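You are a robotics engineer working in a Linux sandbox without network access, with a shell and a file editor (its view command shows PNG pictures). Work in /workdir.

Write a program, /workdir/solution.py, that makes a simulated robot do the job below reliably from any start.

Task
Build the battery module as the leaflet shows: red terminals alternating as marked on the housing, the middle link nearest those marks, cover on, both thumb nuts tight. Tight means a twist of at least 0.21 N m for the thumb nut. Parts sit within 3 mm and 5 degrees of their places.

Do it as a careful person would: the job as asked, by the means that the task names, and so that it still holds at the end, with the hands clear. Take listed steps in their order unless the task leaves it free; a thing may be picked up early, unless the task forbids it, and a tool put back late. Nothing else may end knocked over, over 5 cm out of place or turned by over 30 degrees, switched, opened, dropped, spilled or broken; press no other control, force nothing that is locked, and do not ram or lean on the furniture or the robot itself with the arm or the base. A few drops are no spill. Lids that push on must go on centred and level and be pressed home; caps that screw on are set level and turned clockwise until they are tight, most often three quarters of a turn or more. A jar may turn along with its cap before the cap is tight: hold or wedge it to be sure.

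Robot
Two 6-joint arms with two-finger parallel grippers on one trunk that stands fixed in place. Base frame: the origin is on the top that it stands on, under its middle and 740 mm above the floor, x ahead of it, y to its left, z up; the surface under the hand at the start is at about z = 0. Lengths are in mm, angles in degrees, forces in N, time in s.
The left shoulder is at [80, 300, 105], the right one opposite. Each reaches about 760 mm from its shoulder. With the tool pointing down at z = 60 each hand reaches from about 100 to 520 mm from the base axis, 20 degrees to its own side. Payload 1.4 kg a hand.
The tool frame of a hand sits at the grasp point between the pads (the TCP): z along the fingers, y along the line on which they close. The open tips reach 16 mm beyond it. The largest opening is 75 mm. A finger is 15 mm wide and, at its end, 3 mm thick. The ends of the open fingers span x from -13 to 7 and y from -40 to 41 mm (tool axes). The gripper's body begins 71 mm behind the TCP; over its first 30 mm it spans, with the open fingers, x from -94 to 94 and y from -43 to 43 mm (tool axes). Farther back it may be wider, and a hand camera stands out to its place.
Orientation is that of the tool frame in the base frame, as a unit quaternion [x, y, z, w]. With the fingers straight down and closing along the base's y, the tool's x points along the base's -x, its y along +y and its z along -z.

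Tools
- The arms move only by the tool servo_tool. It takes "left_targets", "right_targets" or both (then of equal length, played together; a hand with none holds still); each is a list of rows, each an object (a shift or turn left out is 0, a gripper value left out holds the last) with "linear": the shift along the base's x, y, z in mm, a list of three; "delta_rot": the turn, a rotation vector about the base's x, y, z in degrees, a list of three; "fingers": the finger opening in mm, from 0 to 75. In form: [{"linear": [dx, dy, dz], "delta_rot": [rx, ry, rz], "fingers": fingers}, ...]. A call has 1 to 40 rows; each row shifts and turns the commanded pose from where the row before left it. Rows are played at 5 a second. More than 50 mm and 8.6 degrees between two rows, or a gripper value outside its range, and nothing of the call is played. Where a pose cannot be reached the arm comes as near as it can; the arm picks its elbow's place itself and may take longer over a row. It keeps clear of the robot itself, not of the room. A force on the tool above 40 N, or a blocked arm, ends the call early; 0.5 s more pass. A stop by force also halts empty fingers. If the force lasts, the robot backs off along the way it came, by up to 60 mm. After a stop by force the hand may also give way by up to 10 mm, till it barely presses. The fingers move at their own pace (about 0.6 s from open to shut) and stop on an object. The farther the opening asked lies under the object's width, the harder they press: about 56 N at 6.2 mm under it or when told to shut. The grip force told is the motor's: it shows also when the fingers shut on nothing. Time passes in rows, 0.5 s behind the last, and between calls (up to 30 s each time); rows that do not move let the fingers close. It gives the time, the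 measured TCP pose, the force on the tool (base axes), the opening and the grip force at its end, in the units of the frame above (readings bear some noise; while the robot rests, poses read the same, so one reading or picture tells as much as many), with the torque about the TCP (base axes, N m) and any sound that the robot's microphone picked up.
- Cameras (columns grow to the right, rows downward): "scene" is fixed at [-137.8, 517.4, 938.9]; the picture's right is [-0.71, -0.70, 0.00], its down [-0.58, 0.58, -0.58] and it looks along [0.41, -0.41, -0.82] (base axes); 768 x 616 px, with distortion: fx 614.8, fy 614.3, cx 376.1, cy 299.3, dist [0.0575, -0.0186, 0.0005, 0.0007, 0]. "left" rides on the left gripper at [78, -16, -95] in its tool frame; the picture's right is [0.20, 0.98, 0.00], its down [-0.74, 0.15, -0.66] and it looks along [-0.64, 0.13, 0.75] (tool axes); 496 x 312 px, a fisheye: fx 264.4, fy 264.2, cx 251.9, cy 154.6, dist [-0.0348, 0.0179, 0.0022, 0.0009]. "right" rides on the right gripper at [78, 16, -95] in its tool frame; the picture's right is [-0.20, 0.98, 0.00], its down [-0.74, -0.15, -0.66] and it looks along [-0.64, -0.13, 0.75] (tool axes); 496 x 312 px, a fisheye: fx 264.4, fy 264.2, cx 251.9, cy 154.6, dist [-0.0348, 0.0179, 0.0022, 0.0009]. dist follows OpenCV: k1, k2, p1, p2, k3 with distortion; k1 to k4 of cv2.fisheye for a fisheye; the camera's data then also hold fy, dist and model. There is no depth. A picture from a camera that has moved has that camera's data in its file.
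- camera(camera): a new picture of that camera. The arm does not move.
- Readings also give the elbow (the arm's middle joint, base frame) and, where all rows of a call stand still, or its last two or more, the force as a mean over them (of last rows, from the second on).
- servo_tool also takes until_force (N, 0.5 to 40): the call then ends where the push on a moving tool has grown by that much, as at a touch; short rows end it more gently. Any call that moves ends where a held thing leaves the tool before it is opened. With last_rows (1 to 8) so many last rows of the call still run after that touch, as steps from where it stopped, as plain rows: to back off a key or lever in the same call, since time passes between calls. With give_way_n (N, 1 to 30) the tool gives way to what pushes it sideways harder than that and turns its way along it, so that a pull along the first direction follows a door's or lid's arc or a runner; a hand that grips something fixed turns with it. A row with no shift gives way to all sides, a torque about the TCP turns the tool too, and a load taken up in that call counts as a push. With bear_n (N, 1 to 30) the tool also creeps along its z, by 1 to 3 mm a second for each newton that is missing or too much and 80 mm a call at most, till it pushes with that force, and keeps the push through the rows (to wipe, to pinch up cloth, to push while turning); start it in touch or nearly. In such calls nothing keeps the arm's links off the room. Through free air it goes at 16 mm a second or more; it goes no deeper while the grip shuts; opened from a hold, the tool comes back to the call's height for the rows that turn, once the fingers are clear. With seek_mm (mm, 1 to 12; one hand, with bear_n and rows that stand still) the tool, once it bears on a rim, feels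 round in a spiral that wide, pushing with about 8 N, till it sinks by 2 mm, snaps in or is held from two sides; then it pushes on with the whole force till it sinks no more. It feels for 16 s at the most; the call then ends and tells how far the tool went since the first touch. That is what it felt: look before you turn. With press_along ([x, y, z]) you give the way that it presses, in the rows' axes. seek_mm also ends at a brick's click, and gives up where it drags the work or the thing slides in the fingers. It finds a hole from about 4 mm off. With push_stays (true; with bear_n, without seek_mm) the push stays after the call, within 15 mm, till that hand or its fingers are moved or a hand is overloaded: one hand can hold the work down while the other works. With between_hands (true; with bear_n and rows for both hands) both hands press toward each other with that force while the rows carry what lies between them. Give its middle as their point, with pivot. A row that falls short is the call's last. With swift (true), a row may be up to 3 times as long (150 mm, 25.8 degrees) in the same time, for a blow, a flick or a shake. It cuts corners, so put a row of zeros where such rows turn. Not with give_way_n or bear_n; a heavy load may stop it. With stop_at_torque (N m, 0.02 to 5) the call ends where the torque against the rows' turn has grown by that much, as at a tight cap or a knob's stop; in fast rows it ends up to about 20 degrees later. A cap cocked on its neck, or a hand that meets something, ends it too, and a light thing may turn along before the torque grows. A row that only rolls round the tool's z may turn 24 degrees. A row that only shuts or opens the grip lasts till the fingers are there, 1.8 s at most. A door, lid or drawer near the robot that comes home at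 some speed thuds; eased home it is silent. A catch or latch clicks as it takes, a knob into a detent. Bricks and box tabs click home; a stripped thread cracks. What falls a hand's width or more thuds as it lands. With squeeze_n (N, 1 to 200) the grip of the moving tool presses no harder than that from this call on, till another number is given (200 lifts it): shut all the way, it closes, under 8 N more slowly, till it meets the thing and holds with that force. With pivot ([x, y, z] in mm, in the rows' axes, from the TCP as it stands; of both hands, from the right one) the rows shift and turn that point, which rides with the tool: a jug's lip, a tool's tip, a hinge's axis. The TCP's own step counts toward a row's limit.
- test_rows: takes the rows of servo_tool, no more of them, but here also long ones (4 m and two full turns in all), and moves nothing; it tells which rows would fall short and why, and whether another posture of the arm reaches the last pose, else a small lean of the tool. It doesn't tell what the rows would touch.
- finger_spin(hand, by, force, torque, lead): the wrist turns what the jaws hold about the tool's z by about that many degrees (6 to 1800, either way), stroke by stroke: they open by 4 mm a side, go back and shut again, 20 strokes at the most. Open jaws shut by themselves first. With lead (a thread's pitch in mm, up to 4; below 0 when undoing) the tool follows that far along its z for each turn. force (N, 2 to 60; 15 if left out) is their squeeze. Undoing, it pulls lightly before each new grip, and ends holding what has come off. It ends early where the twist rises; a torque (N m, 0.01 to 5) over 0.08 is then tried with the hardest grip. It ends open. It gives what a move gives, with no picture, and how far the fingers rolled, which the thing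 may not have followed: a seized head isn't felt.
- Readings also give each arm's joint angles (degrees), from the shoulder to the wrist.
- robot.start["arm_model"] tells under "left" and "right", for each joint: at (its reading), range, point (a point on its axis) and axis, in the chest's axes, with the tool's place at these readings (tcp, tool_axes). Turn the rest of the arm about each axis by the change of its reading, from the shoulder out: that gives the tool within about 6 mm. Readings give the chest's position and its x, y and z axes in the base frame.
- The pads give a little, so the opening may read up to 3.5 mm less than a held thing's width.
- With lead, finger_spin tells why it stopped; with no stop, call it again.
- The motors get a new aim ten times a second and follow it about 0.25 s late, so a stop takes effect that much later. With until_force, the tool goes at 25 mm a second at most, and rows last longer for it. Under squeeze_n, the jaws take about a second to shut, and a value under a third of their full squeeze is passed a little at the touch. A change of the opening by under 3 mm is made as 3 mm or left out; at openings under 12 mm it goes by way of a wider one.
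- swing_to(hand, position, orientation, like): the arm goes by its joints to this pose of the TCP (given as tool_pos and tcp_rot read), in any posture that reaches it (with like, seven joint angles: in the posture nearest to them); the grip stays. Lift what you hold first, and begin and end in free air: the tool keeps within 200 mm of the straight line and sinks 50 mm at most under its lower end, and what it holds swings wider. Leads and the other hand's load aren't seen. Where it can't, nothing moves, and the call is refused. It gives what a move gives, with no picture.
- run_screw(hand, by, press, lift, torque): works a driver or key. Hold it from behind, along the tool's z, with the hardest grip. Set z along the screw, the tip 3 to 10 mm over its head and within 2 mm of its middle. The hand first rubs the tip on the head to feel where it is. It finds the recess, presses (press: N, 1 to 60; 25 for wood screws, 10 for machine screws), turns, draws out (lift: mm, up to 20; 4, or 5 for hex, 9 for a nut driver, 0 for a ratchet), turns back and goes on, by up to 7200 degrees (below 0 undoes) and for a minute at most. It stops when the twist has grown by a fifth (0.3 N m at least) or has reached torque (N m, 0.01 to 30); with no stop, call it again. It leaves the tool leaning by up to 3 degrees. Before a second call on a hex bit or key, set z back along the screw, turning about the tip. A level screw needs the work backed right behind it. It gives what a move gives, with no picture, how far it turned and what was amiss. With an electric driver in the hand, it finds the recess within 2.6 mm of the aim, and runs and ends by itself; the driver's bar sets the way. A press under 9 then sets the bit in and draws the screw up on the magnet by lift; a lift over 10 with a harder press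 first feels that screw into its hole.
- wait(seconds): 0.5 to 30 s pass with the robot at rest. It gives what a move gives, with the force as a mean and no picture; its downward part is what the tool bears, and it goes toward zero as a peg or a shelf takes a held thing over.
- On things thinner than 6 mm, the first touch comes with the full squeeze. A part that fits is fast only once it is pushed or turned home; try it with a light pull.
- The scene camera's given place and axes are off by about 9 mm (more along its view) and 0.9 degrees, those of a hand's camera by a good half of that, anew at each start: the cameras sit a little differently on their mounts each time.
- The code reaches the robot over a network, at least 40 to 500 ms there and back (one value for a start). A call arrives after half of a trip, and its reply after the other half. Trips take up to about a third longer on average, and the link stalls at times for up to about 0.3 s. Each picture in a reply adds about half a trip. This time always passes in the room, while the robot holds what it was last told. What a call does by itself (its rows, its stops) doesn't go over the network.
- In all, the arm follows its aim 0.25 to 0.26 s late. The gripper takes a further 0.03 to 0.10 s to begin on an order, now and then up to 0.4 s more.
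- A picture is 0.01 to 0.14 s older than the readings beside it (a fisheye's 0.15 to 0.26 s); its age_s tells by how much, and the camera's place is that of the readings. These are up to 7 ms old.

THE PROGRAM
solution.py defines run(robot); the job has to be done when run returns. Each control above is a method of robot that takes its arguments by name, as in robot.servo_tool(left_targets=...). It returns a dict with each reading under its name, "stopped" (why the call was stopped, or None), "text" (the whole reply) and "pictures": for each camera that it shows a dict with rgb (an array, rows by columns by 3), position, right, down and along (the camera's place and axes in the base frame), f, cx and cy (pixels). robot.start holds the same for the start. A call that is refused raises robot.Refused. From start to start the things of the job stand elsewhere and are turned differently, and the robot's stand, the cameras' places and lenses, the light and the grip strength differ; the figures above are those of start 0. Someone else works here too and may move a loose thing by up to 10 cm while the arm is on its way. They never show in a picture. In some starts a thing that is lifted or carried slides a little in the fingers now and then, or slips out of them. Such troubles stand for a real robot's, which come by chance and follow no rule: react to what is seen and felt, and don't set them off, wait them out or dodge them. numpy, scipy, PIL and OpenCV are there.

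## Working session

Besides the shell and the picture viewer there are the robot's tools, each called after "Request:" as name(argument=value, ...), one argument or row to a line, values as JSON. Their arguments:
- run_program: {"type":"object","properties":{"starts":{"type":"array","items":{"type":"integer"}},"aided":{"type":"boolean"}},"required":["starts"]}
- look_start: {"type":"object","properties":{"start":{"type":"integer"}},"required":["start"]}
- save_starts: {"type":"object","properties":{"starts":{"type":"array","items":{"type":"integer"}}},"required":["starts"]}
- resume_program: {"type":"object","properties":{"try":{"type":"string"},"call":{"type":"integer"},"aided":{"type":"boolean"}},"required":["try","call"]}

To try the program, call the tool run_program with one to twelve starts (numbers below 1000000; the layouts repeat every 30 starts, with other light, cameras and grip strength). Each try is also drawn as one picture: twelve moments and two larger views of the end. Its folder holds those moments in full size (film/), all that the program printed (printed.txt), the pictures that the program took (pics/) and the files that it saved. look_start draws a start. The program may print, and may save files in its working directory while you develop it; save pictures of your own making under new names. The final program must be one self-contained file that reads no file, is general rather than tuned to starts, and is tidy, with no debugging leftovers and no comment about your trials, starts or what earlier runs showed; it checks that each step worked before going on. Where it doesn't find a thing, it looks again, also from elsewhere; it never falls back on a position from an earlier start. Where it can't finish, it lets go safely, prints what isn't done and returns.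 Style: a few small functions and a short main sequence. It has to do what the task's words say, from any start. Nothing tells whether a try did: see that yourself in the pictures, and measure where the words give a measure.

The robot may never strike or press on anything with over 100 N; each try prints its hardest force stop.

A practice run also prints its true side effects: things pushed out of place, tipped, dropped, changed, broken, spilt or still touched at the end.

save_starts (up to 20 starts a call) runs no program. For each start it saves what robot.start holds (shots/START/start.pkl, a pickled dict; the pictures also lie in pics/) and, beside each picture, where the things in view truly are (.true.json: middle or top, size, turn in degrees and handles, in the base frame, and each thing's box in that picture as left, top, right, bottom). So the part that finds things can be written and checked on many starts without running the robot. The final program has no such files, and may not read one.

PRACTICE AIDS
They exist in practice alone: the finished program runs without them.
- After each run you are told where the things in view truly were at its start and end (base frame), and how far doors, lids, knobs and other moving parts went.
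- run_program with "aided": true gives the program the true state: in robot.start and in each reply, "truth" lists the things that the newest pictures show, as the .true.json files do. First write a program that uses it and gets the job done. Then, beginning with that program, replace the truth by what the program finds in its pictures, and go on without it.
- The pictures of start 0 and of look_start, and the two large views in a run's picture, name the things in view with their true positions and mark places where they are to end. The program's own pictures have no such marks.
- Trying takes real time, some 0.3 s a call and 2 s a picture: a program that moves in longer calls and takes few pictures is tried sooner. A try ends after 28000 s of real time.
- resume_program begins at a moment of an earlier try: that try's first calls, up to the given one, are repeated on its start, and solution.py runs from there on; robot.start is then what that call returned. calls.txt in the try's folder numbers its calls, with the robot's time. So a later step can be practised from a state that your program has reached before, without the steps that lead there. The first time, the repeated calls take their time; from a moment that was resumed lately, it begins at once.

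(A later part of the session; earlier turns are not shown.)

```bash
cd /workdir/src; cat d_view.py e_arm.py
```

```text
# ---------------------------------------------------------------- pictures

# Middle and half width of the hue, then the ranges of saturation and of value.
COLOURS = {
    TABLE: (143, 35, .13, .5, .15, 2), STEEL: (0, 999, -1, .18, .25, 2), BLACK: (0, 999, -1, .5, -1, .32),
    AMBER: (37, 8, .6, 2, .3, 2), RED: (0, 11, .4, 2, .2, 2), BLUE: (214, 20, .45, 2, .1, 2),
    TAN: (42, 14, .2, .53, .12, 2), ORANGE: (18, 10, .45, 2, .16, 2), COPPER: (26, 18, .24, 2, .15, 2),
    BRASS: (60, 30, .35, .75, .1, 2), YELLOW: (49, 10, .46, 2, .35, 2), PAPER: (0, 999, -1, .22, .55, 9)}
TABLE_GREEN = np.array([.375, .49, .42])


def balance(rgb, gain):
    """The gain that gives the mat its true green, or the given gain if too little of the mat shows."""
    pixels = cv2.blur(rgb, (3, 3))[::4, ::4].reshape(-1, 3).astype(np.float32)
    red, green, blue = pixels.T
    mat = pixels[(green > 1.18 * red) & (green > 1.02 * blue) & (green > 30)]
    return TABLE_GREEN / np.median(mat, 0) if len(mat) > 400 else gain


def colour_maps(image):
    """For each colour, how well each pixel has it."""
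    def ramp(x):
        return np.clip(x + .5, 0, 1)

    hue, sat, val = cv2.split(cv2.cvtColor(cv2.GaussianBlur(image, (0, 0), .8), cv2.COLOR_RGB2HSV))
    maps = np.full((OTHER + 1,) + hue.shape, .5, np.float32)
    for colour, (middle, spread, sat_low, sat_high, val_low, val_high) in COLOURS.items():
        maps[colour] = (ramp((spread - abs((hue - middle + 180) % 360 - 180)) / 8)
                        * ramp((sat - sat_low) / .12) * ramp((sat_high - sat) / .12)
                        * ramp((val - val_low) / .1) * ramp((val_high - val) / .1))
    maps[HOLE] = ramp((.8 - val / (cv2.GaussianBlur(val, (0, 0), 5) + .01)) / .2)
    return maps


def sample(image, pixels):
    pixels = pixels.astype(np.float32)
    return cv2.remap(image, pixels[..., 0], pixels[..., 1], cv2.INTER_LINEAR, borderMode=cv2.BORDER_REPLICATE)


class View:
    """A picture with its lens, the camera's pose and what of the robot stood in front of it."""

    def __init__(self, picture, arm=None):
        self.arm, self.postures, self.blockers = arm, {}, []
        self.gain = balance(picture['rgb'], arm.lens.gain if arm else 1 / 255)
        self.image = (picture['rgb'] * self.gain).astype(np.float32)
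        self.maps = colour_maps(self.image)
        self.size = np.array(self.image.shape[1::-1])
        self.fisheye = picture['model'] == 'fisheye'
        self.dist = np.array(picture['dist'], float)
        self.focal = np.array([picture['f'], picture['fy']])
        self.centre = np.array([picture['cx'], picture['cy']])
        axes = np.column_stack([picture['right'], picture['down'], picture['along']])
        self.pose = frame(picture['position'], Rotation.from_matrix(axes).as_matrix())

    def project(self, points):
        """The pixels of points in the camera's frame."""
        x, y, z = np.moveaxis(points, -1, 0)
        k = self.dist
        if self.fisheye:
            radius = np.hypot(x, y) + 1e-9
            angle = np.arctan2(radius, z)
            scale = angle * np.polyval([*k[3::-1], 1], angle ** 2) / radius
            return np.stack([x * scale, y * scale], -1) * self.focal + self.centre
        x, y = x / np.maximum(z, 1e-3), y / np.maximum(z, 1e-3)
        square = np.minimum(x * x + y * y, 3)
        scale = np.polyval([k[4], k[1], k[0], 1], square) + 2 * k[2] * y + 2 * k[3] * x
        return np.stack([x * scale + k[3] * square, y * scale + k[2] * square], -1) * self.focal + self.centre

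    def rays(self, pixels):
        """Unit rays through the pixels, in the camera's frame."""
        flat = (np.reshape(pixels, (-1, 1, 2)) - self.centre) / self.focal
        undistort = cv2.fisheye.undistortPoints if self.fisheye else cv2.undistortPoints
        flat = undistort(flat, np.eye(3), self.dist)[:, 0]
        return unit(np.c_[flat, np.ones(len(flat))])

    def covers(self, points):
        pixels = self.project(points)
        return ((pixels > 3) & (pixels < self.size - 4)).all(-1) & (points[..., 2] > 15)

    def cast(self, rays, things):
        """Depth and colour of what the rays meet first among the things and the robot."""
        depths, colours = np.full(len(rays), np.inf), np.full(len(rays), TABLE)
        for model, pose in self.blockers + [(thing.model, inv(self.pose) @ thing.pose) for thing in things]:
            near = np.flatnonzero(norm(np.cross(rays, carry(pose, model.middle)), axis=1) < model.radius)
            if len(near):
                depth, colour = model.cast(pose, rays[near])
                colours[near] = np.where(depth < depths[near], colour, colours[near])
                depths[near] = np.minimum(depth, depths[near])
        return depths, colours

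    def depths(self, things):
        """The depth of the nearest thing round every sixth pixel."""
        grid = np.stack(np.meshgrid(*(np.arange(0, side + 6, 6.) for side in self.size)), -1)
        depths = self.cast(self.rays(grid), things)[0].reshape(grid.shape[:2])
        return cv2.erode(np.minimum(depths, 1e4).astype(np.float32), np.ones((3, 3)))

    def sees(self, points, things):
        """The pixels of points in the room, and whether the view of each is free."""
        points = carry(inv(self.pose), points)
        pixels = self.project(points)
        return pixels, self.covers(points) & (sample(self.depths(things), pixels / 6) > norm(points, axis=-1) - 10)


class Outline:
    """Points along the visible colour borders of a thing, with their pixels and outward normals."""

    def __init__(self, view, thing, scene, spacing=4):
        self.view, pose = view, inv(view.pose) @ thing.pose
        starts, ends, left, right = thing.model.edges.transpose(1, 0, 2)
        sight = starts - inv(pose)[:3, 3]
        rims = np.flatnonzero(((left * sight).sum(1) < 0) != ((right * sight).sum(1) < 0))
        lengths = norm(view.project(carry(pose, starts[rims])) - view.project(carry(pose, ends[rims])), axis=1)
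        counts = np.clip(np.round(lengths / spacing), lengths > 1.2, 60).astype(int)
        edge = np.repeat(rims, counts)
        share = np.concatenate([(np.arange(count) + .5) / count for count in counts] + [[]])
        local = starts[edge] + (ends - starts)[edge] * share[:, None]
        points, colours = carry(pose, local), thing.model.edge_colours[edge]
        along = unit((ends - starts)[edge]) @ pose[:3, :3].T
        outward = np.cross(points, along)
        outward = unit(outward * (outward * ((left + right)[edge] @ pose[:3, :3].T)).sum(1, keepdims=True))
        rays = unit(unit(points) + np.multiply.outer([0, 1.6, -1.6], outward) / view.focal[0])
        depths, met = (found.reshape(3, -1) for found in view.cast(rays.reshape(-1, 3), scene))
        depths = depths - norm(points, axis=1)
        keep = view.covers(points) & (depths[0] > -.7) & (depths[1] > -12) & (colours != BULK)
        keep &= (met[1] != colours) & (met[2] == colours) & ((met[1] != BULK) | (depths[1] > 20))
        self.edge, self.share = edge[keep], share[keep]
        self.worth = 1.5 / (1 + np.bincount(self.edge)[self.edge] / 4)
        self.local, self.points, self.colours = local[keep], points[keep], colours[keep]
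        self.pixels = view.project(self.points)
        self.tangents = unit(view.project(self.points + .05 * along[keep]) - self.pixels)
        normals = self.tangents[:, ::-1] * (-1, 1)
        away = view.project(self.points + .05 * outward[keep]) - self.pixels
        self.normals = normals * np.sign((normals * away).sum(1, keepdims=True))

    def gaps(self, reach):
        """How far outward the picture's edge lies from each point (pixels), and how sure that is."""
        steps = np.arange(-reach - 3, reach + 3.1, .5)
        lines = self.pixels[:, None] + steps[:, None] * self.normals[:, None]
        profile = sum(sample(self.view.image, lines + k * self.tangents[:, None]) for k in (-1, 0, 1)) / 3
        slope = norm(profile[:, 2:] - profile[:, :-2], axis=2)
        before, here, after = slope[:, 4:-6], slope[:, 5:-5], slope[:, 6:-4]
        own = np.zeros(lines.shape[:2])
        for colour in set(self.colours):
            own[self.colours == colour] = sample(self.view.maps[colour], lines[self.colours == colour])
        match, steps = own[:, 2:-10] * (1 - own[:, 10:-2]), steps[6:-6]
        score = ((here >= before) & (here >= after)) * np.minimum(here / .05, 1) ** 2 * here ** .5
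        score *= (match + .03) * np.exp(-.5 * (steps / reach) ** 2)
        best = np.arange(len(score)), score.argmax(1)
        gaps = steps[best[1]] + .25 * (before - after)[best] / np.minimum((before + after - 2 * here)[best], -1e-6)
        weights = np.minimum(here[best] / .06, 1) * np.minimum(2 * match[best] + .1, 1) * (score[best] > 0)
        return gaps * (weights > 0), weights

    def contrast(self, pose):
        """For an array of poses of the thing: how many points have its colour inside and not outside."""
        pixels, total = self.view.project(carry(inv(self.view.pose) @ pose, self.local)), np.zeros(len(pose))
        for colour, step in itertools.product(set(self.colours), (-3.5, -1.5, 1.5, 3.5)):
            spots = (pixels + step * self.normals)[:, self.colours == colour]
            total -= np.sign(step) * sample(self.view.maps[colour], spots).sum(1) * (.15 if colour == STEEL else .5)
        return total

    def slopes(self, thing):
        """How far the points move outward (pixels) for small steps of the camera and of the thing."""
        moved = self.view.project(self.points + .01 * np.eye(3)[:, None]) - self.pixels
        push = (moved * self.normals).sum(2).T / .01
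        own = push @ (inv(self.view.pose) @ thing.pose)[:3, :3]
        return (-np.c_[push, np.radians(np.cross(self.points, push))],
                np.c_[own, np.radians(np.cross(self.local, own))])


def fit(views, things, scene, doubts, reaches=(8, 6, 4, 3, 2)):
    """Moves cameras and things, as far as their doubts allow, till outlines and edges agree.

    Returns for each pair of view and thing how many outline points agree and how many there are.
    """
    items = list(views) + list(things)
    starts = [item.pose for item in items]
    stiffness = np.concatenate([np.maximum(doubts.get(item, np.zeros(6)), 1e-3) ** -2. for item in items])
    for reach in reaches:
        rows, spans = [np.zeros((0, 6 * len(items) + 3))], {}
        for view, thing in itertools.product(views, things):
            outline = Outline(view, thing, scene)
            first = sum(map(len, rows))
            spans[view, thing] = slice(first, first + len(outline.points))
            if len(outline.points):
                slopes = np.zeros((len(outline.points), len(items), 6))
                slopes[:, items.index(view)], slopes[:, items.index(thing)] = outline.slopes(thing)
                rows.append(np.column_stack([slopes.reshape(len(slopes), -1), *outline.gaps(reach), outline.worth]))
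        rows = np.vstack(rows)
        slopes, (gaps, weights, worth) = rows[:, :-3], rows[:, -3:].T
        moved = np.concatenate([to_step(inv(start) @ item.pose) for start, item in zip(starts, items)])
        misses = gaps
        for scale in reach / np.array([1, 1.5, 2, 2.5, 2.5]):
            pull = slopes.T * (2 * worth * weights / (1 + (misses / scale) ** 2) ** 2)
            steps = np.linalg.solve(pull @ slopes + np.diag(stiffness), pull @ gaps - stiffness * moved)
            misses = gaps - slopes @ steps
        for item, step in zip(items, steps.reshape(-1, 6)):
            item.pose = item.pose @ to_pose(step)
    good = weights * (abs(misses) < 1)
    return {pair: (good[span].sum(), len(good[span])) for pair, span in spans.items()}


def scan(views, thing, scene, reach, turns, count=13, plane=None):
    """Shifts and turns the thing, on the bench or in this frame's plane, to where its colours show best."""
    plane = shift(*thing.pose[:3, 3]) if plane is None else plane
    steps = (np.unique(np.linspace(-end, end, count)) for end in np.broadcast_to(reach, 2))
    shifts = np.array([plane @ shift(x, y) @ inv(plane) for x, y in itertools.product(*steps)])
    start, best = thing.pose, (-np.inf, None)
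    for angle in turns:
        thing.pose = plane @ turn(2, angle) @ inv(plane) @ start
        poses = shifts @ thing.pose
        scores = sum(Outline(view, thing, scene + [thing], 5).contrast(poses) for view in views)
        best = max(best, (scores.max(), poses[scores.argmax()]), key=lambda pair: pair[0])
    thing.pose = best[1]


def best_guess(items, guess, settings):
    """Lets a guess move the items once for each setting and keeps the best outcome; returns its worth."""
    def arrange(poses):
        for item, pose in zip(items, poses):
            item.pose = pose

    starts, found = [item.pose for item in items], []
    for setting in settings:
        arrange(starts)
        found.append((guess(setting), [item.pose for item in items]))
    worth, poses = max(found, key=lambda pair: pair[0])
    arrange(poses)
    return worth


def swivel(view, thing, scene, reach=6):
    """Turns a camera whose aim is only roughly known till the thing's colours show best."""
    steps = np.linspace(-reach, reach, 25)
    sight = unit((inv(view.pose) @ thing.pose)[:3, 3])
    across = unit(np.cross(sight, (0, 1, 0)))
    spins = np.array(list(itertools.product(steps, steps, steps[2::5]))) @ [across, np.cross(sight, across), sight]
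    cameras = np.tile(view.pose, (len(spins), 1, 1))
    cameras[:, :3, :3] = view.pose[:3, :3] @ Rotation.from_rotvec(spins, degrees=True).as_matrix()
    scores = Outline(view, thing, scene, 7).contrast(view.pose @ inv(cameras) @ thing.pose)
    view.pose = cameras[scores.argmax()]


# ---------------------------------------------------------------- arms

JOINTS = [((0, 0, 0), 2), ((20, 0, 0), 1), ((0, 0, 264), 1), ((-60, 0, 245), 1), ((0, 0, 74), 0), ((0, 0, 0), 2)]
TOOL = shift(44, 0, 166.3)
LIMITS = np.array([[-140, -88, 26, -88, -88, -118], [140, 118, 175, 88, 88, 118]])
ROOMY = LIMITS + np.outer((1, -1), (4, 4, 18, 6, 6, 6))
# How far the base, the joints' zeros and the tool may be from where the readings have them.
ARM_DOUBT = np.array([15, 15, 8, 1, 1.5, 2.5, 1, 2, 2, 3, 3, 3, 1.5, 1.5, 1.5, .5, .5, .5])


def chain(angles):
    """The frames of the six joints and of the tool, from the shoulder."""
    frames = [np.eye(4)]
    for (offset, axis), angle in zip(JOINTS, np.moveaxis(angles, -1, 0)):
        frames.append(frames[-1] @ shift(*offset) @ turn(axis, angle))
    return frames[1:] + [frames[-1] @ TOOL]


def unchain(pose):
    """The joint angles for tool poses seen from the shoulder; nan where they are too far."""
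    x, y, z = np.moveaxis((pose @ inv(TOOL))[..., :3, 3], -1, 0)
    bearing = np.arctan2(y, x)
    axes = turn(2, -np.degrees(bearing)) @ pose
    pitch = np.arctan2(axes[..., 0, 2], axes[..., 2, 2]) % (2 * np.pi)
    out, up = np.hypot(x, y) - 20 - 74 * np.sin(pitch), z - 74 * np.cos(pitch)
    upper, fore = 264, np.hypot(60, 245)
    cosine = (out ** 2 + up ** 2 - upper ** 2 - fore ** 2) / (2 * upper * fore)
    bend = np.arccos(np.where(abs(cosine) < 1, cosine, np.nan))
    shoulder = np.arctan2(out, up) - np.arctan2(fore * np.sin(bend), upper + fore * cosine)
    elbow = bend + np.arctan2(60, 245)
    return np.degrees(np.stack([bearing, shoulder, elbow, pitch - shoulder - elbow, np.arcsin(-axes[..., 1, 2]),
                                np.arctan2(axes[..., 1, 0], axes[..., 1, 1])], -1))


def slack(angles):
    """Degrees left to the nearest joint limit; toward the stretched elbow they count less."""
    return np.nan_to_num(np.minimum((angles - LIMITS[0]) / (1, 1, 4, 1, 1, 1), LIMITS[1] - angles).min(-1), nan=-99)


def friction(angles):
    """How far each joint trails its command; the shoulder's share grows with the reach."""
    return np.array([.42, .3 + norm(chain(angles)[-1][:2, 3]) / 400, .9, .68, .6, .52])


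def tremor(angles):
    """The widest swing of the shake that frees the joints."""
    return friction(angles) * (2.1, 2.1, -2.1, 2.1, 2.1, 2.1)


def aim(heading, tilt):
    """The tool pointing down, then tilted so that the fingers lead toward the heading."""
    return turn(2, heading) @ turn(1, 180 - tilt)


def ease(count):
    """Shares of a way that start and end slowly."""
    return .5 - .5 * np.cos(np.linspace(0, np.pi, count + 1))


class Arm:
    """One arm: its calibration, its readings and moves that allow for its joints' friction."""

    def __init__(self, robot, side):
        self.robot, self.side, self.sign = robot, side, 1 if side == 'left' else -1
        self.base = shift(60, 300 * self.sign, 105)
        self.errors, self.sightings, self.places = np.zeros(18), [], []
        self.drift = np.eye(4)
        self.bias, self.other = np.zeros(6), None
        self.load, self.hold, self.grip = None, None, None
        self.read(robot.start)
        self.command, self.stopped = self.reading, False
        self.lens = View(robot.start['pictures'][side])
        self.mount = inv(self.reading) @ self.lens.pose

    def read(self, reply):
        """Takes the joint readings, sharpened by the finer reading of the tool's place."""
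        joints = np.delete(reply[self.side + '_joint angles'], 2) - np.array([0, 0, 0, 0, 90, 0])
        joints[[0, 4, 5]] *= -self.sign
        places = (self.base @ chain(joints + np.vstack([np.zeros(6), .1 * np.eye(6)]))[-1])[:, :3, 3]
        slopes, miss = (places[1:] - places[0]) / .1, reply[self.side + '_tool_pos'] - places[0]
        self.angles = joints + np.linalg.solve(slopes @ slopes.T + 10 * np.eye(6), slopes @ miss)
        self.reply, self.reading = reply, self.base @ chain(self.angles)[-1]
        self.twist = reply[self.side + '_moment'][2]
        self.opening, self.force = reply[self.side + '_grip_width'], np.array(reply[self.side + '_contact_force'])
        if self.load:
            self.load.pose = self.tool() @ self.grip

    def frames(self, angles, errors=None):
        """The true frames of the joints and the tool at these readings."""
        base, zeros, tool = (self.errors if errors is None else errors).reshape(3, 6)
        shoulder = self.drift @ self.base @ to_pose(base)
        frames = [shoulder @ pose for pose in chain(angles + zeros)]
        return frames[:-1] + [frames[-1] @ to_pose(tool)]

    def tool(self, angles=None):
        return self.frames(self.angles if angles is None else angles)[-1]

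    def solve(self, pose):
        base, zeros, tool = self.errors.reshape(3, 6)
        return unchain(inv(self.drift @ self.base @ to_pose(base)) @ pose @ inv(to_pose(tool))) - zeros

    def anchor(self, view=None):
        """Takes what a fitted view tells of the hand's true pose, for small moves; no view forgets it."""
        self.drift = view.pose @ inv(self.tool() @ self.mount) @ self.drift if view else np.eye(4)

    def pieces(self, angles, opening, errors=None):
        """The arm's models with their poses: links from the base on, gripper, camera, fingers."""
        *joints, tool = self.frames(angles, errors)
        return (list(zip(LINKS, joints)) + [(GRIPPER, tool), (CAMERA, tool @ self.mount)]
                + [(FINGERS[sign], tool @ shift(y=sign * opening / 2)) for sign in BOTH])

    def body(self, angles=None):
        pieces = self.pieces(self.angles if angles is None else angles, self.opening)
        return [Thing('arm', pose, model, 0 if model is LINKS[0] else 15) for model, pose in pieces]

    def calibrate(self):
        """Fits the arm's errors to its sightings: joint readings, true camera pose and landmark."""
        angles, seen, marks = (np.array(column) for column in zip(*self.sightings))

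        def misses(errors):
            cameras = self.frames(angles, errors)[-1] @ self.mount
            return to_step(inv(marks) @ cameras @ inv(seen) @ marks) / (1, 1, 1, .3, .3, .3)

        for scale in (50, 10, 4, 2, 2, 2):
            now = misses(self.errors)
            slopes = np.array([(misses(self.errors + step / 100) - now).ravel() for step in np.diag(ARM_DOUBT)]) * 100
            pull = slopes / np.repeat(1 + (now ** 2).mean(1) / scale ** 2, 6)
            steps = np.linalg.solve(pull @ slopes.T + np.eye(len(pull)), pull @ now.ravel() + self.errors / ARM_DOUBT)
            self.errors = self.errors - steps * ARM_DOUBT

    def rows(self, path):
        """The rows for these joint angles, one each or more where it would be too long, and their last pose."""
        rows, goals = [], self.base @ chain(np.clip(path + self.bias, LIMITS[0] + .5, LIMITS[1] - .5))[-1]
        for last, goal in itertools.pairwise([self.command, *goals]):
            step = np.r_[goal[:3, 3] - last[:3, 3], to_step(goal @ inv(last))[3:]]
            count = int(max(norm(step[:3]) / 48, norm(step[3:]) / 8.2)) + 1
            rows += [{'linear': list(step[:3] / count), 'delta_rot': list(step[3:] / count)}] * count
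        return rows, goals[-1]

    def would_halt(self, path):
        """Whether the robot says that it would halt the hand on this path; it is asked only near its body."""
        return self.tool()[0, 3] < 240 and any(
            'fall short' in name for name in self.robot.test_rows(**{self.side + '_targets': self.rows(path)[0][:40]}))

    def play(self, path, **options):
        rows, self.command = self.rows(path)
        for first in range(0, len(rows), 40):
            self.send(rows[first:first + 40], **options)

    def send(self, rows, **options):
        reply = self.robot.servo_tool(**{self.side + '_targets': rows}, **options)
        self.read(reply)
        self.other.read(reply)
        moving = 'linear' in rows[0]
        if reply['stopped'] or moving and any('out of reach' in name for name in reply):
            self.command, self.stopped = self.reading, True
            if moving:
                raise Trouble(reply['stopped'] or 'a move fell short')
        if self.load and self.opening < 1.5:
            raise Trouble(f'the {self.load.kind} has slipped out')

    def follow(self, path, shake=0, touching=False, **options):
        """Moves along a path of joint angles, each joint led by its friction.

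        A fading shake of that many rows at the end, as wide as the robot allows, frees the joints, so that
        they rest where they are told. Unless the tool is touching something, what is then missing is learnt as sag.
        """
        path = np.array(path)
        if slack(path).min() < min(slack(self.angles) - .5, 0):
            raise Trouble('a move is out of reach')
        speeds = np.gradient(path, axis=0)
        speeds *= np.ptp(path, axis=0).max() / (abs(speeds).max(1, keepdims=True) + 1e-9)
        led = path + friction(path[-1]) * np.clip(speeds / .3, -1, 1)
        plan = np.vstack([led, led[-1]])
        for size in (1, .75, .55, .3) if shake else ():
            waves = np.r_[np.linspace(size, 1 / 3, shake) * (-1) ** np.arange(shake), 0]
            plan = np.vstack([led, path[-1] + np.outer(waves, tremor(path[-1]))])
            if not self.would_halt(plan):
                break
        self.play(plan, **options)
        if shake and not touching and self.stopped:
            # A stop has reset the commanded pose; where the arm now rests tells what it became.
            self.command, self.stopped = self.base @ chain(self.angles + self.bias)[-1], False
        elif not touching and not self.stopped and norm(self.force) < 9:
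            self.bias += (.7 if shake else .5) * np.clip(path[-1] - self.angles, -3, 3)

    def sweep(self, *stops):
        """The path from here through these joint angles, at travelling speed."""
        corners = np.array([self.angles, *stops])
        moves = norm(np.diff(self.tool(corners)[:, :3, 3], axis=0), axis=1) / 42
        turns = abs(np.diff(corners, axis=0)).max(1) / 8
        times = np.r_[0, np.cumsum(np.maximum(moves, turns) + 1e-6)]
        moments = ease(int(times[-1] * 1.4) + 2) * times[-1]
        return np.column_stack([np.interp(moments, times, column) for column in corners.T])

    def line(self, goal, pace=10):
        """The path that takes the tool straight to the goal, by about that many mm a row."""
        start = self.tool()
        step = to_step(inv(start) @ goal)
        count = int(max(norm(step[:3]) / pace, norm(step[3:]) / 4)) + 1
        return self.solve(np.array([blend(start, goal, share) for share in ease(count)]))

    def settle(self, goal, within=1.2):
        """Goes straight to the goal and corrects till the tool is there; its height matters less."""
        for _ in range(4):
            miss = (goal - self.tool())[:3, 3] * (1, 1, .5)
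            if norm(miss) < within and apart(goal, self.tool())[1] < .3 + within / 2:
                break
            self.follow(self.line(goal), shake=12)

    def set_fingers(self, opening, squeeze=200):
        self.send([{'fingers': opening}, {}], squeeze_n=squeeze)
```

```bash
cd /workdir/src; cat f_plan.py g_find.py
```

```text
# ---------------------------------------------------------------- planning

RANDOM = np.random.default_rng(0)
PINCH = shift(-3, 0, 7)
# Height of the pinch, headings, width, opening for the approach, and how far over its seat it is let go.
GRASPS = {
    'separator': [(72, (90, 270), 4, 24, 0)],
    'cell': [(89, (90, 270), 26, 48, 17), (89, (90, 270), 26, 48, 0), (85, (0, 180), 56, 75, 0)],
    'link': [(14, (0, 180), 17, 36, 0), (15, (90, 270), 17, 36, 0)],
    'cover': [(19, (0, 180), 12, 40, 0), (19, (90, 270), 60, 75, 0)],
    'nut': [(15, range(0, 360, 15), 27.5, 50, 0)]}
# For a fallen part: height of the pinch, headings and width.
FALLEN_GRASPS = {'cell': [(66, (0, 180), 56), (66, (90, 270), 26)], 'link': [(1, (90, 270), 56)],
                 'nut': [(10.5, range(0, 360, 15), 27.5)]}
# The axis and angle by which a fallen part is turned in one move, and the height at which it is then let go.
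TIPPING = {'cell': (0, 90, 0), 'link': (0, 62, 9), 'nut': (1, 72, 3)}
# The turn after which a part looks the same.
PERIOD = {'separator': 180, 'cell': 360, 'link': 180, 'cover': 180, 'nut': 15}
# The heights over its seat at which a part is lined up, and the height below which it has entered.
STAGES = {'separator': [47], 'cell': [106, 47], 'link': [18], 'cover': [24], 'nut': [19]}
ENTERED = {'separator': 32, 'cell': 32, 'link': 5, 'cover': 9, 'nut': 9.3}
SPARE = 8
# A nut's turn per stroke, its pitch, and the torque in N m that it is given.
STROKE, THREAD, TIGHT = 100, 1, .4
# Scores are negative; a move that scores less than FAIR is better made by way of a spot on the bench.
FAIR = -14
Hold = namedtuple('Hold', 'key pose width opening drop back skew lean cost')
Move = namedtuple('Move', 'score arm part take leave goal')


def gap(points, things, far=40):
    """The distance from each point to the nearest of the things, less their margins, up to far."""
    gaps, columns = np.full(len(points), float(far)), np.ascontiguousarray(points.T)
    low, high = columns.min(1), columns.max(1)
    for thing in things:
        model, reach = thing.model, far + thing.margin
        axes, middle = thing.pose[:3, :3], carry(thing.pose, model.middle)[0]
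        if norm(middle - middle.clip(low, high)) < model.radius + reach:
            local = axes.T @ (columns - middle[:, None])
            near = np.flatnonzero((abs(local) < (model.high - model.middle + reach)[:, None]).all(0))
            if len(near):
                gaps[near] = np.minimum(gaps[near], model.distance(local.T[near] + model.middle) - thing.margin)
    return gaps


def own_room(pieces, things=()):
    """For each posture: the room between an arm's hand, with its load, and its base, its upper arm or the things."""
    points = np.concatenate([carry(pose, model.skin[::2]) for model, pose in pieces[5:]], 1)
    gaps = [model.distance(carry(inv(pose), points).reshape(-1, 3)) for model, pose in pieces[:2]]
    return np.min([*gaps, gap(points.reshape(-1, 3), things)], axis=0).reshape(len(points), -1).min(1)


def leeway(arm, path, opening):
    """For each posture: how far the raw commands, shake included, are from where the robot halts a hand."""
    body = (FOOT, arm.base), (FOOT, arm.other.base), (LINKS[0], arm.other.base), (MODELS['mast'], shift())
    commands = np.vstack([path + arm.bias + sign * tremor(path[-1]) for sign in BOTH])
    rooms = own_room(arm.pieces(commands, opening, np.zeros(18)),
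                     [Thing('body', arm.drift @ pose, model) for model, pose in body])
    return rooms.reshape(2, -1).min(0) - 6


def clearance(arm, path, things, opening, load=None):
    """For each posture: the room left round the arm and its load, and the hand's height over the bench."""
    pieces = arm.pieces(path, opening) + ([(load.model, arm.tool(path) @ arm.grip)] if load else [])
    skins = [carry(pose, model.skin) for model, pose in pieces[1:]]
    points, hand = np.concatenate(skins, 1), np.concatenate(skins[4:], 1)
    margins = np.concatenate([np.full(len(model.skin), model.margin) for model, _ in pieces[1:]])
    # Near its own shoulder the arm's place is well known.
    margins = margins * np.clip(norm(points - arm.base[:3, 3], axis=2) / 150 - .2, 0, 1)
    gaps = np.minimum(gap(points.reshape(-1, 3), things).reshape(len(path), -1), points[..., 2] + 2)
    # The wrist must not pass over the shoulder, where the arm would have to flip.
    room = np.minimum((gaps - margins).min(1), (inv(pieces[0][1]) @ pieces[4][1])[:, 0, 3] - 40)
    raw = leeway(arm, path, opening) - 7
    room = np.min([room, own_room(pieces) - 4, np.maximum(raw, raw / 10)], axis=0)
    return room, hand[..., 2].min(1)


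def route(arm, goal, things):
    """A path to these joint angles that stays high and clear of the things."""
    def judge(vias):
        path = arm.sweep(*vias, goal)
        fine = np.vstack([path, (path[1:] + path[:-1]) / 2])
        room, height = clearance(arm, fine, things, arm.opening, arm.load)
        ways = np.minimum(*(abs(fine - end).max(1) for end in (arm.angles, goal)))
        least = min(room[0], room[len(path) - 1])
        shortfall = np.maximum(np.minimum(least + 1.5 * ways, 22) - room, 0)
        low = np.maximum(np.minimum(height[[0, len(path) - 1]].min() + 5 * ways, 130) - height, 0)
        return len(path) + (shortfall ** 2).sum() / 10 + low.sum() / 30, room.min() > min(least - .5 - abs(least) / 4, 8), path

    ends, middles = np.array([arm.angles, goal]), np.linspace(arm.angles, goal, 5)[[1, 3]]
    raised = [arm.solve(step) for step in (shift(z=80) @ arm.tool(ends), arm.tool(ends) @ shift(z=-70))]
    raised = [np.clip(np.where(np.isnan(each), middles, each), *ROOMY) for each in raised]
    folded = ends * (1, 0, 0, 0, 0, 1) + (0, -30, 112, 82, 0, 0)
    guesses = [np.array([first[0], second[1]]) for first, second in itertools.product([middles, folded, *raised], repeat=2)]
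    (cost, safe, path), vias = min(((judge(vias), vias) for vias in guesses), key=lambda pair: pair[0][0])
    for count in range(200):
        if safe and (cost < len(path) + 2 or count > 24):
            return path
        change = RANDOM.normal((0, -.5, -.3, 0, 0, 0), 1, (2, 6)) * (8, 12, 12, 8, 6, 10) * RANDOM.uniform(.3, 1.5)
        trial = np.clip(vias + change[RANDOM.integers(2, size=2)], *ROOMY)
        result = judge(trial)
        if result[0] < cost:
            vias, (cost, safe, path) = trial, result
    raise Barred(f'the {arm.side} arm finds no free way')


@functools.cache
def holds(kind, cramped):
    """All ways to pinch a part. Holds with the same key differ only by the part's symmetry.

    Cramped holds are begun from closer by and less open, or askew or leaning, so that the closing
    fingers turn the part.
    """
    slants = [(skew, 0) for skew in range(-36, 37, 12)] + [(0, -12), (0, 12)]
    return [Hold((height, heading % PERIOD[kind], tilt), shift(z=height) @ aim(heading, tilt) @ inv(PINCH), width,
                 min(opening + abs(skew) * width / 32 + abs(lean) / 3, 75), drop, back, skew, lean,
                 ((tilt - 15) / 18) ** 2 + drop / 14 + (60 - back) / 20 + abs(skew) / 6 + abs(lean) / 4)
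            for height, headings, width, wide, drop in GRASPS[kind] if not (cramped and drop)
            for back, opening in [(60, wide)] + cramped * [(30, width + 11)]
            for skew, lean in (slants if cramped and 10 < width < 27 else [(0, 0)])
            for heading in headings for tilt in range(-38, 80, 4)]


def fallen_holds(part):
    """The ways to pinch a fallen part from above, with the fingertips just over the bench.

    Metal glares when it is seen from straight above, so holds with that view cost more.
    """
    tips = [(x, 0, FINGER_CUTS[0][0]) for x in FINGER_CUTS[0][1:3]]
    for height, headings, width in FALLEN_GRASPS[part.kind]:
        for heading, tilt in itertools.product(headings, range(-180, 180, 3)):
            tool = part.pose @ shift(z=height) @ aim(heading, tilt) @ inv(PINCH)
            if tool[2, 2] < -.65 and abs(tool[2, 1]) < .1:
                pose = inv(part.pose) @ shift(z=max(2.5 - carry(tool, tips)[:, 2].min(), 0)) @ tool
                key, glare = (height, heading % PERIOD[part.kind], tilt), tool[2, :3] @ (-.45, 0, .89) < -.96
                yield Hold(key, pose, width, min(width + 22, 75), 0, 60, 0, 0, 1.5 * glare)


def grasp(hold, pose):
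    """The tool's pose for a hold on a part at this pose."""
    pinch = pose @ hold.pose @ PINCH @ turn(0, hold.lean)
    return frame(pinch[:3, 3] + (0, 0, hold.drop), (turn(2, hold.skew) @ pinch)[:3, :3]) @ inv(PINCH)


def stops(kind, hold, pose, seated=False):
    """The tool poses for taking or leaving a part: drawn back, nearly there, there, lifted and turned."""
    tool, rise = grasp(hold, pose), STAGES[kind][0] + SPARE if seated else lift(kind, hold)
    turns = (-STROKE / 2, -STROKE) if seated and kind == 'nut' else ()
    turned = [shift(z=above) @ pose @ turn(2, angle) @ hold.pose for angle in turns for above in (0, rise)]
    return np.array([tool @ shift(z=-hold.back), tool @ shift(z=-20), tool, shift(z=rise) @ tool, *turned])


def lift(kind, hold):
    """How far a part is lifted before it is carried off."""
    return 40 if kind == 'separator' else min(STAGES[kind][0], hold.back / 2)


def options(arms, kind, pose, things, seated=False, ways=None, keys=None):
    """For each arm and key, the best hold on a part at this pose, with its score."""
    found, usable = {}, [hold for hold in ways or holds(kind, False) if seated or not hold.drop]
    poses = np.array([stops(kind, hold, pose, seated) for hold in usable])
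    for arm in arms:
        for hold, path in zip(usable, arm.solve(poses)):
            free, best = slack(path).min(), found.get((arm, hold.key), (-np.inf,))[0]
            if free > 1.5 and -hold.cost - 12 / free > best and (keys is None or (arm, hold.key) in keys):
                opening = hold.width + 6 if seated else hold.opening
                room = clearance(arm, path, things + arm.other.body()[:1], opening)[0].min()
                score = -hold.cost - 12 / free - 8 / (max(room, -1) + 1.5)
                if room > -1 and score > best:
                    found[arm, hold.key] = score, hold
    return found


def in_module(pose):
    return pose[2, 3] > FLOOR - 1 and upright(pose)


def top_score(found):
    return max((score for score, _ in found.values()), default=FAIR)


def ways_to_take(arms, part, things):
    others = [thing for thing in things if thing is not part]
    found = options(arms, part.kind, part.pose, others)
    return found if top_score(found) > -4 else options(arms, part.kind, part.pose, others, ways=holds(part.kind, True))


def best_move(part, takes, goal, leaves):
    """The best move of the part to the goal, given the options at both ends; its score tells if there is none.

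    Holds like those that have gone wrong with this part score less.
    """
    moves = [Move(-np.inf, None, part, None, None, goal)]
    for arm, key in takes.keys() & leaves.keys():
        (first, take), (second, leave) = takes[arm, key], leaves[arm, key]
        first -= sum(blame * np.exp(-((key[2] - old[2]) / 12) ** 2)
                     for each, old, blame in part.mishaps if (each, old[:2]) == (arm, key[:2]))
        if abs(take.skew) < 20 or not in_module(goal):
            moves.append(Move(first + second, arm, part, take, leave._replace(pose=take.pose), goal @ leave.pose @ inv(take.pose)))
    return max(moves, key=score_of)


def score_of(move):
    return move.score


def free_spots(bench, kind, things):
    """Random poses on the bench, well away from everything, where a part can be set down."""
    for _ in range(1500):
        pose = shift(*RANDOM.uniform((120, -520), (460, 520))) @ turn(2, RANDOM.uniform(0, 360))
        points = carry(pose, MODELS[kind].skin)
        x, y, _ = carry(inv(bench.housing.pose), points).T
        bases = [arm.body()[0] for arm in bench.arms]
        if abs(x).max() < 550 and y.min() > -340 and gap(points, things, 60).min() > 45 and gap(points, bases, 120).min() > 110:
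            yield pose


def open_seats(bench, kind):
    seats = [bench.housing.pose @ seat for seat in SEATS[kind]]
    return [seat for seat in seats if all(apart(seat, thing.seat)[0] > 1 for thing in bench.module())]


def future(bench, kind):
    """The things as they will be once all parts of this kind are in the module."""
    kinds = list(SEATS)[:list(SEATS).index(kind) + 1]
    return ([thing for thing in bench.things if thing.kind not in kinds]
            + [Thing(each, bench.housing.pose @ seat) for each in kinds for seat in SEATS[each]])


def relay(bench, part, takes, seats):
    """A move of the part to a spot on the bench, if possible to one from which it can get to one of the seats."""
    things, best = future(bench, part.kind), best_move(part, {}, None, {})
    leaves = [options(bench.arms, part.kind, seat, [each for each in things if apart(each.pose, seat)[0] > 1], seated=True)
              for seat in seats]
    things = list({*things, *bench.things} - {part})
    for count, spot in enumerate(free_spots(bench, part.kind, things) if takes and part.kind != 'separator' else ()):
        there = options(bench.arms, part.kind, spot, things, keys=set(takes).union(*leaves))
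        first = best_move(part, takes, spot, there)
        onward = max(best_move(part, there, seat, leave).score for seat, leave in zip(seats, leaves))
        best = max(best, first._replace(score=min(first.score, max(onward, FAIR - 4)) - 4), key=score_of)
        if best.score > FAIR + 3 - count / 10:
            break
    return best


def turn_over(bench, part):
    """A move that brings a fallen part nearer to upright or, failing that, to another spot."""
    def move_to(goal, cost=0):
        move = best_move(part, takes, goal, options(bench.arms, kind, goal, things, ways=ways, keys=takes))
        return move._replace(score=move.score - cost)

    kind, things, ways = part.kind, bench.besides(part), list(fallen_holds(part))
    takes, best = options(bench.arms, kind, part.pose, things, ways=ways), best_move(part, {}, None, {})
    axis, angle, height = TIPPING[kind]
    tipped = shift(z=height) @ lying(kind, turn(axis, 90 - 90 * round(part.pose[2, 2]) - angle))
    for count, spot in enumerate(free_spots(bench, kind, things + future(bench, kind)) if takes else ()):
        best = max(best, move_to(spot @ tipped), move_to(spot @ lying(kind, part.pose), 14), key=score_of)
        if best.score > FAIR + 8 - count / 10:
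            break
    return best


def put_aside(bench, move):
    """A move that stands the part, held as in this move, on a free spot of the bench."""
    part, key, moves = move.part, (move.arm, move.take.key), []
    for spot in free_spots(bench, part.kind, future(bench, part.kind) + bench.besides(part)):
        there = options(bench.arms, part.kind, spot, bench.besides(part), keys={key})
        moves += [best_move(part, {key: (0, move.take)}, spot, there)] if there else []
        if len(moves) == 12:
            break
    if not moves:
        raise Trouble(f'there is no room to put the {part.kind} down')
    return max(moves, key=score_of)


def rescue(bench, part):
    """A move for a part that the growing module would cut off, or None."""
    then = top_score(ways_to_take(bench.arms, part, future(bench, part.kind)))
    takes = ways_to_take(bench.arms, part, bench.things) if then < -5 else {}
    if top_score(takes) > then + 2:
        move = relay(bench, part, takes, open_seats(bench, part.kind))
        return move if move.arm else None
    return None


def next_move(bench, kind, seats):
    """The next move of a loose part toward a seat. Parts that will get harder to take go first, fallen ones last."""
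    parts, things = [part for part in bench.loose(kind) if upright(part.pose)], future(bench, kind)
    for arm in bench.arms:
        arm.anchor()
    takes = {part: ways_to_take(bench.arms, part, bench.things) for part in parts}
    leaves = [options(bench.arms, kind, seat, bench.besides(*parts), seated=True) for seat in seats]
    table = [[best_move(part, takes[part], seat, leave) for seat, leave in zip(seats, leaves)] for part in parts]
    plans = [[row[k] for row, k in zip(table, order)] for order in itertools.permutations(range(len(seats)))]
    plan = max(plans, key=lambda moves: sum(max(move.score, FAIR - 8) for move in moves))
    urgency = {part: top_score(takes[part]) - top_score(ways_to_take(bench.arms, part, things)) for part in parts}
    plan.sort(key=lambda move: -urgency[move.part] - max(move.score, FAIR - 8) / 4)
    for move in plan:
        if move.score < FAIR:
            move = max(move, relay(bench, move.part, takes[move.part], [move.goal]), key=score_of)
        if move.arm:
            return move
    for part in bench.loose(kind):
        if part not in parts and (move := turn_over(bench, part)).arm:
            return move
    raise Trouble(f'no {kind} can be brought to its place')


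# ---------------------------------------------------------------- finding things

GRID = np.stack(np.meshgrid(np.arange(-150, 850, 6.), np.arange(-800, 800, 6.)), -1)
# Doubts are standard deviations of a step in the thing's own frame.
ROUGH_CAMERA = np.array([12, 12, 12, 3, 3, 3])
CAMERA_DOUBT = np.array([2, 2, 2, .4, .4, .4])
# The colour and height by which things are spotted, and the step between the turns to try.
SIGNS = {'holder': (TAN, 70, 10), 'separator': (TAN, 70, 10), 'cell': (BLUE, 45, 15),
         'cover': (YELLOW, 5, 5), 'link': (ORANGE, 11, 15), 'nut': (BRASS, 12, 15)}
MARKS = {'housing': [(100 * i, 57 * j, 0) for i in BOTH for j in BOTH] + [(128 * i, 0, 0) for i in BOTH],
         'cover': [(82 * i, 0, 0) for i in BOTH]}


def grid_at(height):
    return np.dstack([GRID, np.full(GRID.shape[:2], height)])


def vote(views, colour, height, scene):
    """For each spot of the grid: the share of views with that colour there, and how many see it."""
    total = count = 0
    for view in views:
        pixels, free = view.sees(grid_at(height), scene)
        total, count = total + free * sample(view.maps[colour], pixels), count + free
    return total / (count + .5), count


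def peaks(votes, blur, marks):
    """The spots, best first, round which the blurred votes show these marks at some turn."""
    votes, match = np.log(cv2.GaussianBlur(votes, (0, 0), blur / 6) + .02), -np.inf
    for offsets in np.round(carry(turn(2, np.arange(0, 180, 4)), marks) / 6).astype(int):
        match = np.maximum(match, np.mean([np.roll(votes, -offset[:2], (1, 0)) for offset in offsets], axis=0))
    tops = (match == cv2.dilate(match, np.ones((7, 7)))) & (match > np.log(.045))
    return GRID[tops][np.argsort(-match[tops])]


def best_views(views, thing, scene, count=3):
    """Copies of the views that show most of the thing's outline."""
    sizes = [len(Outline(view, thing, scene + [thing]).points) for view in views]
    return [copy.copy(views[k]) for k in np.argsort(sizes)[::-1][:count] if sizes[k] > 8]


def agreement(results, item):
    """The share of outline points that agree, over the pairs of a fit with this view or thing."""
    good, count = np.sum([result for pair, result in results.items() if item in pair], axis=0)
    return good / (count + 8)


def terminals_show(views, pose):
    """How clearly the views show steel rather than bench where a cell at this pose has its terminals."""
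    total = 0
    for view in views:
        points = carry(inv(view.pose) @ pose, [(0, ROW * j, TERMINAL - 3) for j in BOTH])
        bare = view.covers(points) & (view.cast(unit(points), [Thing('cell', pose)])[1] == STEEL)
        total += (bare * sample(view.maps[STEEL] - view.maps[TABLE], view.project(points[None]))).sum()
    return total


def pinpoint(views, thing, scene, reach, twist, afresh=False):
    """Fits a standing thing, and views that may each be a little off; returns its agreement.

    A box can look much the same at other turns, and a cell the other way round; a fresh fit tries those too.
    """
    def guess(angle):
        scan(views, thing, scene, reach, [0] if angle is None else angle + np.array([-5, 0, 5]), reach + 1)
        doubt = np.array([reach, reach, 0, 0, 0, 0 if thing.round else twist if angle is None else 8])
        results = fit(views, [thing], scene + [thing], {thing: doubt, **dict.fromkeys(views, CAMERA_DOUBT)})
        note('guess', angle, agreement(results, thing), yaw(thing.pose))
        return agreement(results, thing) - (0 if angle is None else .05)

    turns = [*range(-45, 46, 15)] + [180] * (thing.kind == 'cell' or not upright(thing.rest))
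    worth = best_guess([*views, thing], guess, [None, *turns] if afresh and not thing.round else [None])
    if thing.kind == 'cell' and not upright(thing.rest):
        thing.pose = max(thing.pose @ turn(2, (0, 180)), key=lambda pose: terminals_show(views, pose @ thing.rest))
    return worth


def match(views, body, scene):
    """Fits a body that is only roughly placed and may have any turn; returns its agreement."""
    reach, count = (48, 17) if body.kind == 'holder' else (18, 11)
    scan(views, body, scene, reach, [0] if body.round else range(0, 360, SIGNS[body.kind][2]), count)
    quality = pinpoint(views, body, scene, 8, 12)
    return pinpoint(views, body, scene, 8, 12, afresh=True) if .25 < quality < .6 else quality


def candidates(shape, views, scene, count, area):
    """Copies of a body where the views show it within an area of the grid, with their agreements.

    A fallen body is the less likely one, and it has to show in more than one view.
    """
    colour, height, _ = SIGNS[shape.kind]
    height, fallen, found = min(height, .7 * shape.model.high[2]), not upright(shape.rest), {}
    votes = vote(views, colour, height, scene)[0] * area
    for place in peaks(votes, 16 if shape.kind == 'holder' else 5, MARKS.get(shape.kind, [(0, 0, 0)]))[:2 * count + 4]:
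        body, known = Thing(shape.kind, shift(*place), shape.model, rest=shape.rest), scene + list(found)
        chosen = best_views(views, body, known)
        if len(chosen) > fallen and gap(shift(*place, height)[None, :3, 3], known)[0] > 8:
            quality = match(chosen, body, known) - .06 * fallen
            note('spot', body.kind, body.pose, quality, len(chosen), body.rest[2, :3])
            if quality > .37:
                found[body] = quality
    return found


def spot(shapes, views, scene, count, area):
    """Up to that many new bodies of these shapes that the views show within an area of the grid."""
    found, chosen = {}, []
    for shape in shapes:
        found.update(candidates(shape, views, scene, count, area))
    for body in sorted(found, key=found.get, reverse=True):
        if gap(carry(body.pose, body.model.middle), scene + chosen)[0] > 4:
            chosen.append(body)
    return chosen[:count]


def spot_housing(views):
    """The housing, known by its amber clamps, or None."""
    for place in peaks(vote(views, AMBER, 14, [])[0], 12, MARKS['housing'])[:3]:
        for view in best_views(views, Thing('housing', shift(*place) @ turn(2, -90)), [], 4):
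            housing = Thing('housing', shift(*place))
            scan([view], housing, [], 50, range(-180, 1, 10), 13)
            scan([view], housing, [], 12, range(-6, 7, 3), 7)
            results = fit([view], [housing], [housing], {view: ROUGH_CAMERA}, (12, 10, 8, 6, 4, 3, 2))
            note('housing', housing.pose, agreement(results, view))
            if agreement(results, view) > .5:
                return housing
    return None


def spot_wall(views, housing):
    """The wall behind the bench: it stands where the green mat ends."""
    green, count = vote(views, TABLE, 0, [housing])
    behind = carry(inv(housing.pose), grid_at(0))[..., 1]
    mat = cv2.erode(((green > .5) & (count > 1)).astype(np.uint8), np.ones((3, 3))) > 0
    return Thing('wall', housing.pose @ shift(y=np.percentile(behind[mat], 99.8) + 6))


def spot_leaflet(views, housing):
    leaflet = Thing('leaflet', housing.pose @ shift(y=240))
    chosen = best_views(views, leaflet, [housing], 5)
    scan(chosen, leaflet, [housing], 130, range(-12, 13, 3), 33)
    quality = pinpoint(chosen, leaflet, [housing], 8, 12)
    note('leaflet', leaflet.pose, quality)
    return leaflet if quality > .3 else None


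def spot_mount(views, arm):
    """Where the camera sits on the hand, from the outline of the fingers, or None."""
    steps = []
    for view in (copy.copy(view) for view in views if view.arm is arm):
        fingers = [Thing('finger', shift(y=sign * view.postures[arm][1] / 2), FINGERS[sign]) for sign in BOTH]
        view.pose, view.blockers = arm.mount, []
        results = fit([view], fingers, fingers, {view: np.array([5, 5, 5, .4, .4, .4])}, (24, 24, 16, 12, 8, 6, 4, 3, 2))
        steps.append((agreement(results, view), to_step(inv(arm.mount) @ view.pose)))
    best = max(quality for quality, _ in steps)
    good = [step for quality, step in steps if quality > best - .1]
    return arm.mount @ to_pose(np.median(good, axis=0)) if best > .5 else None
```

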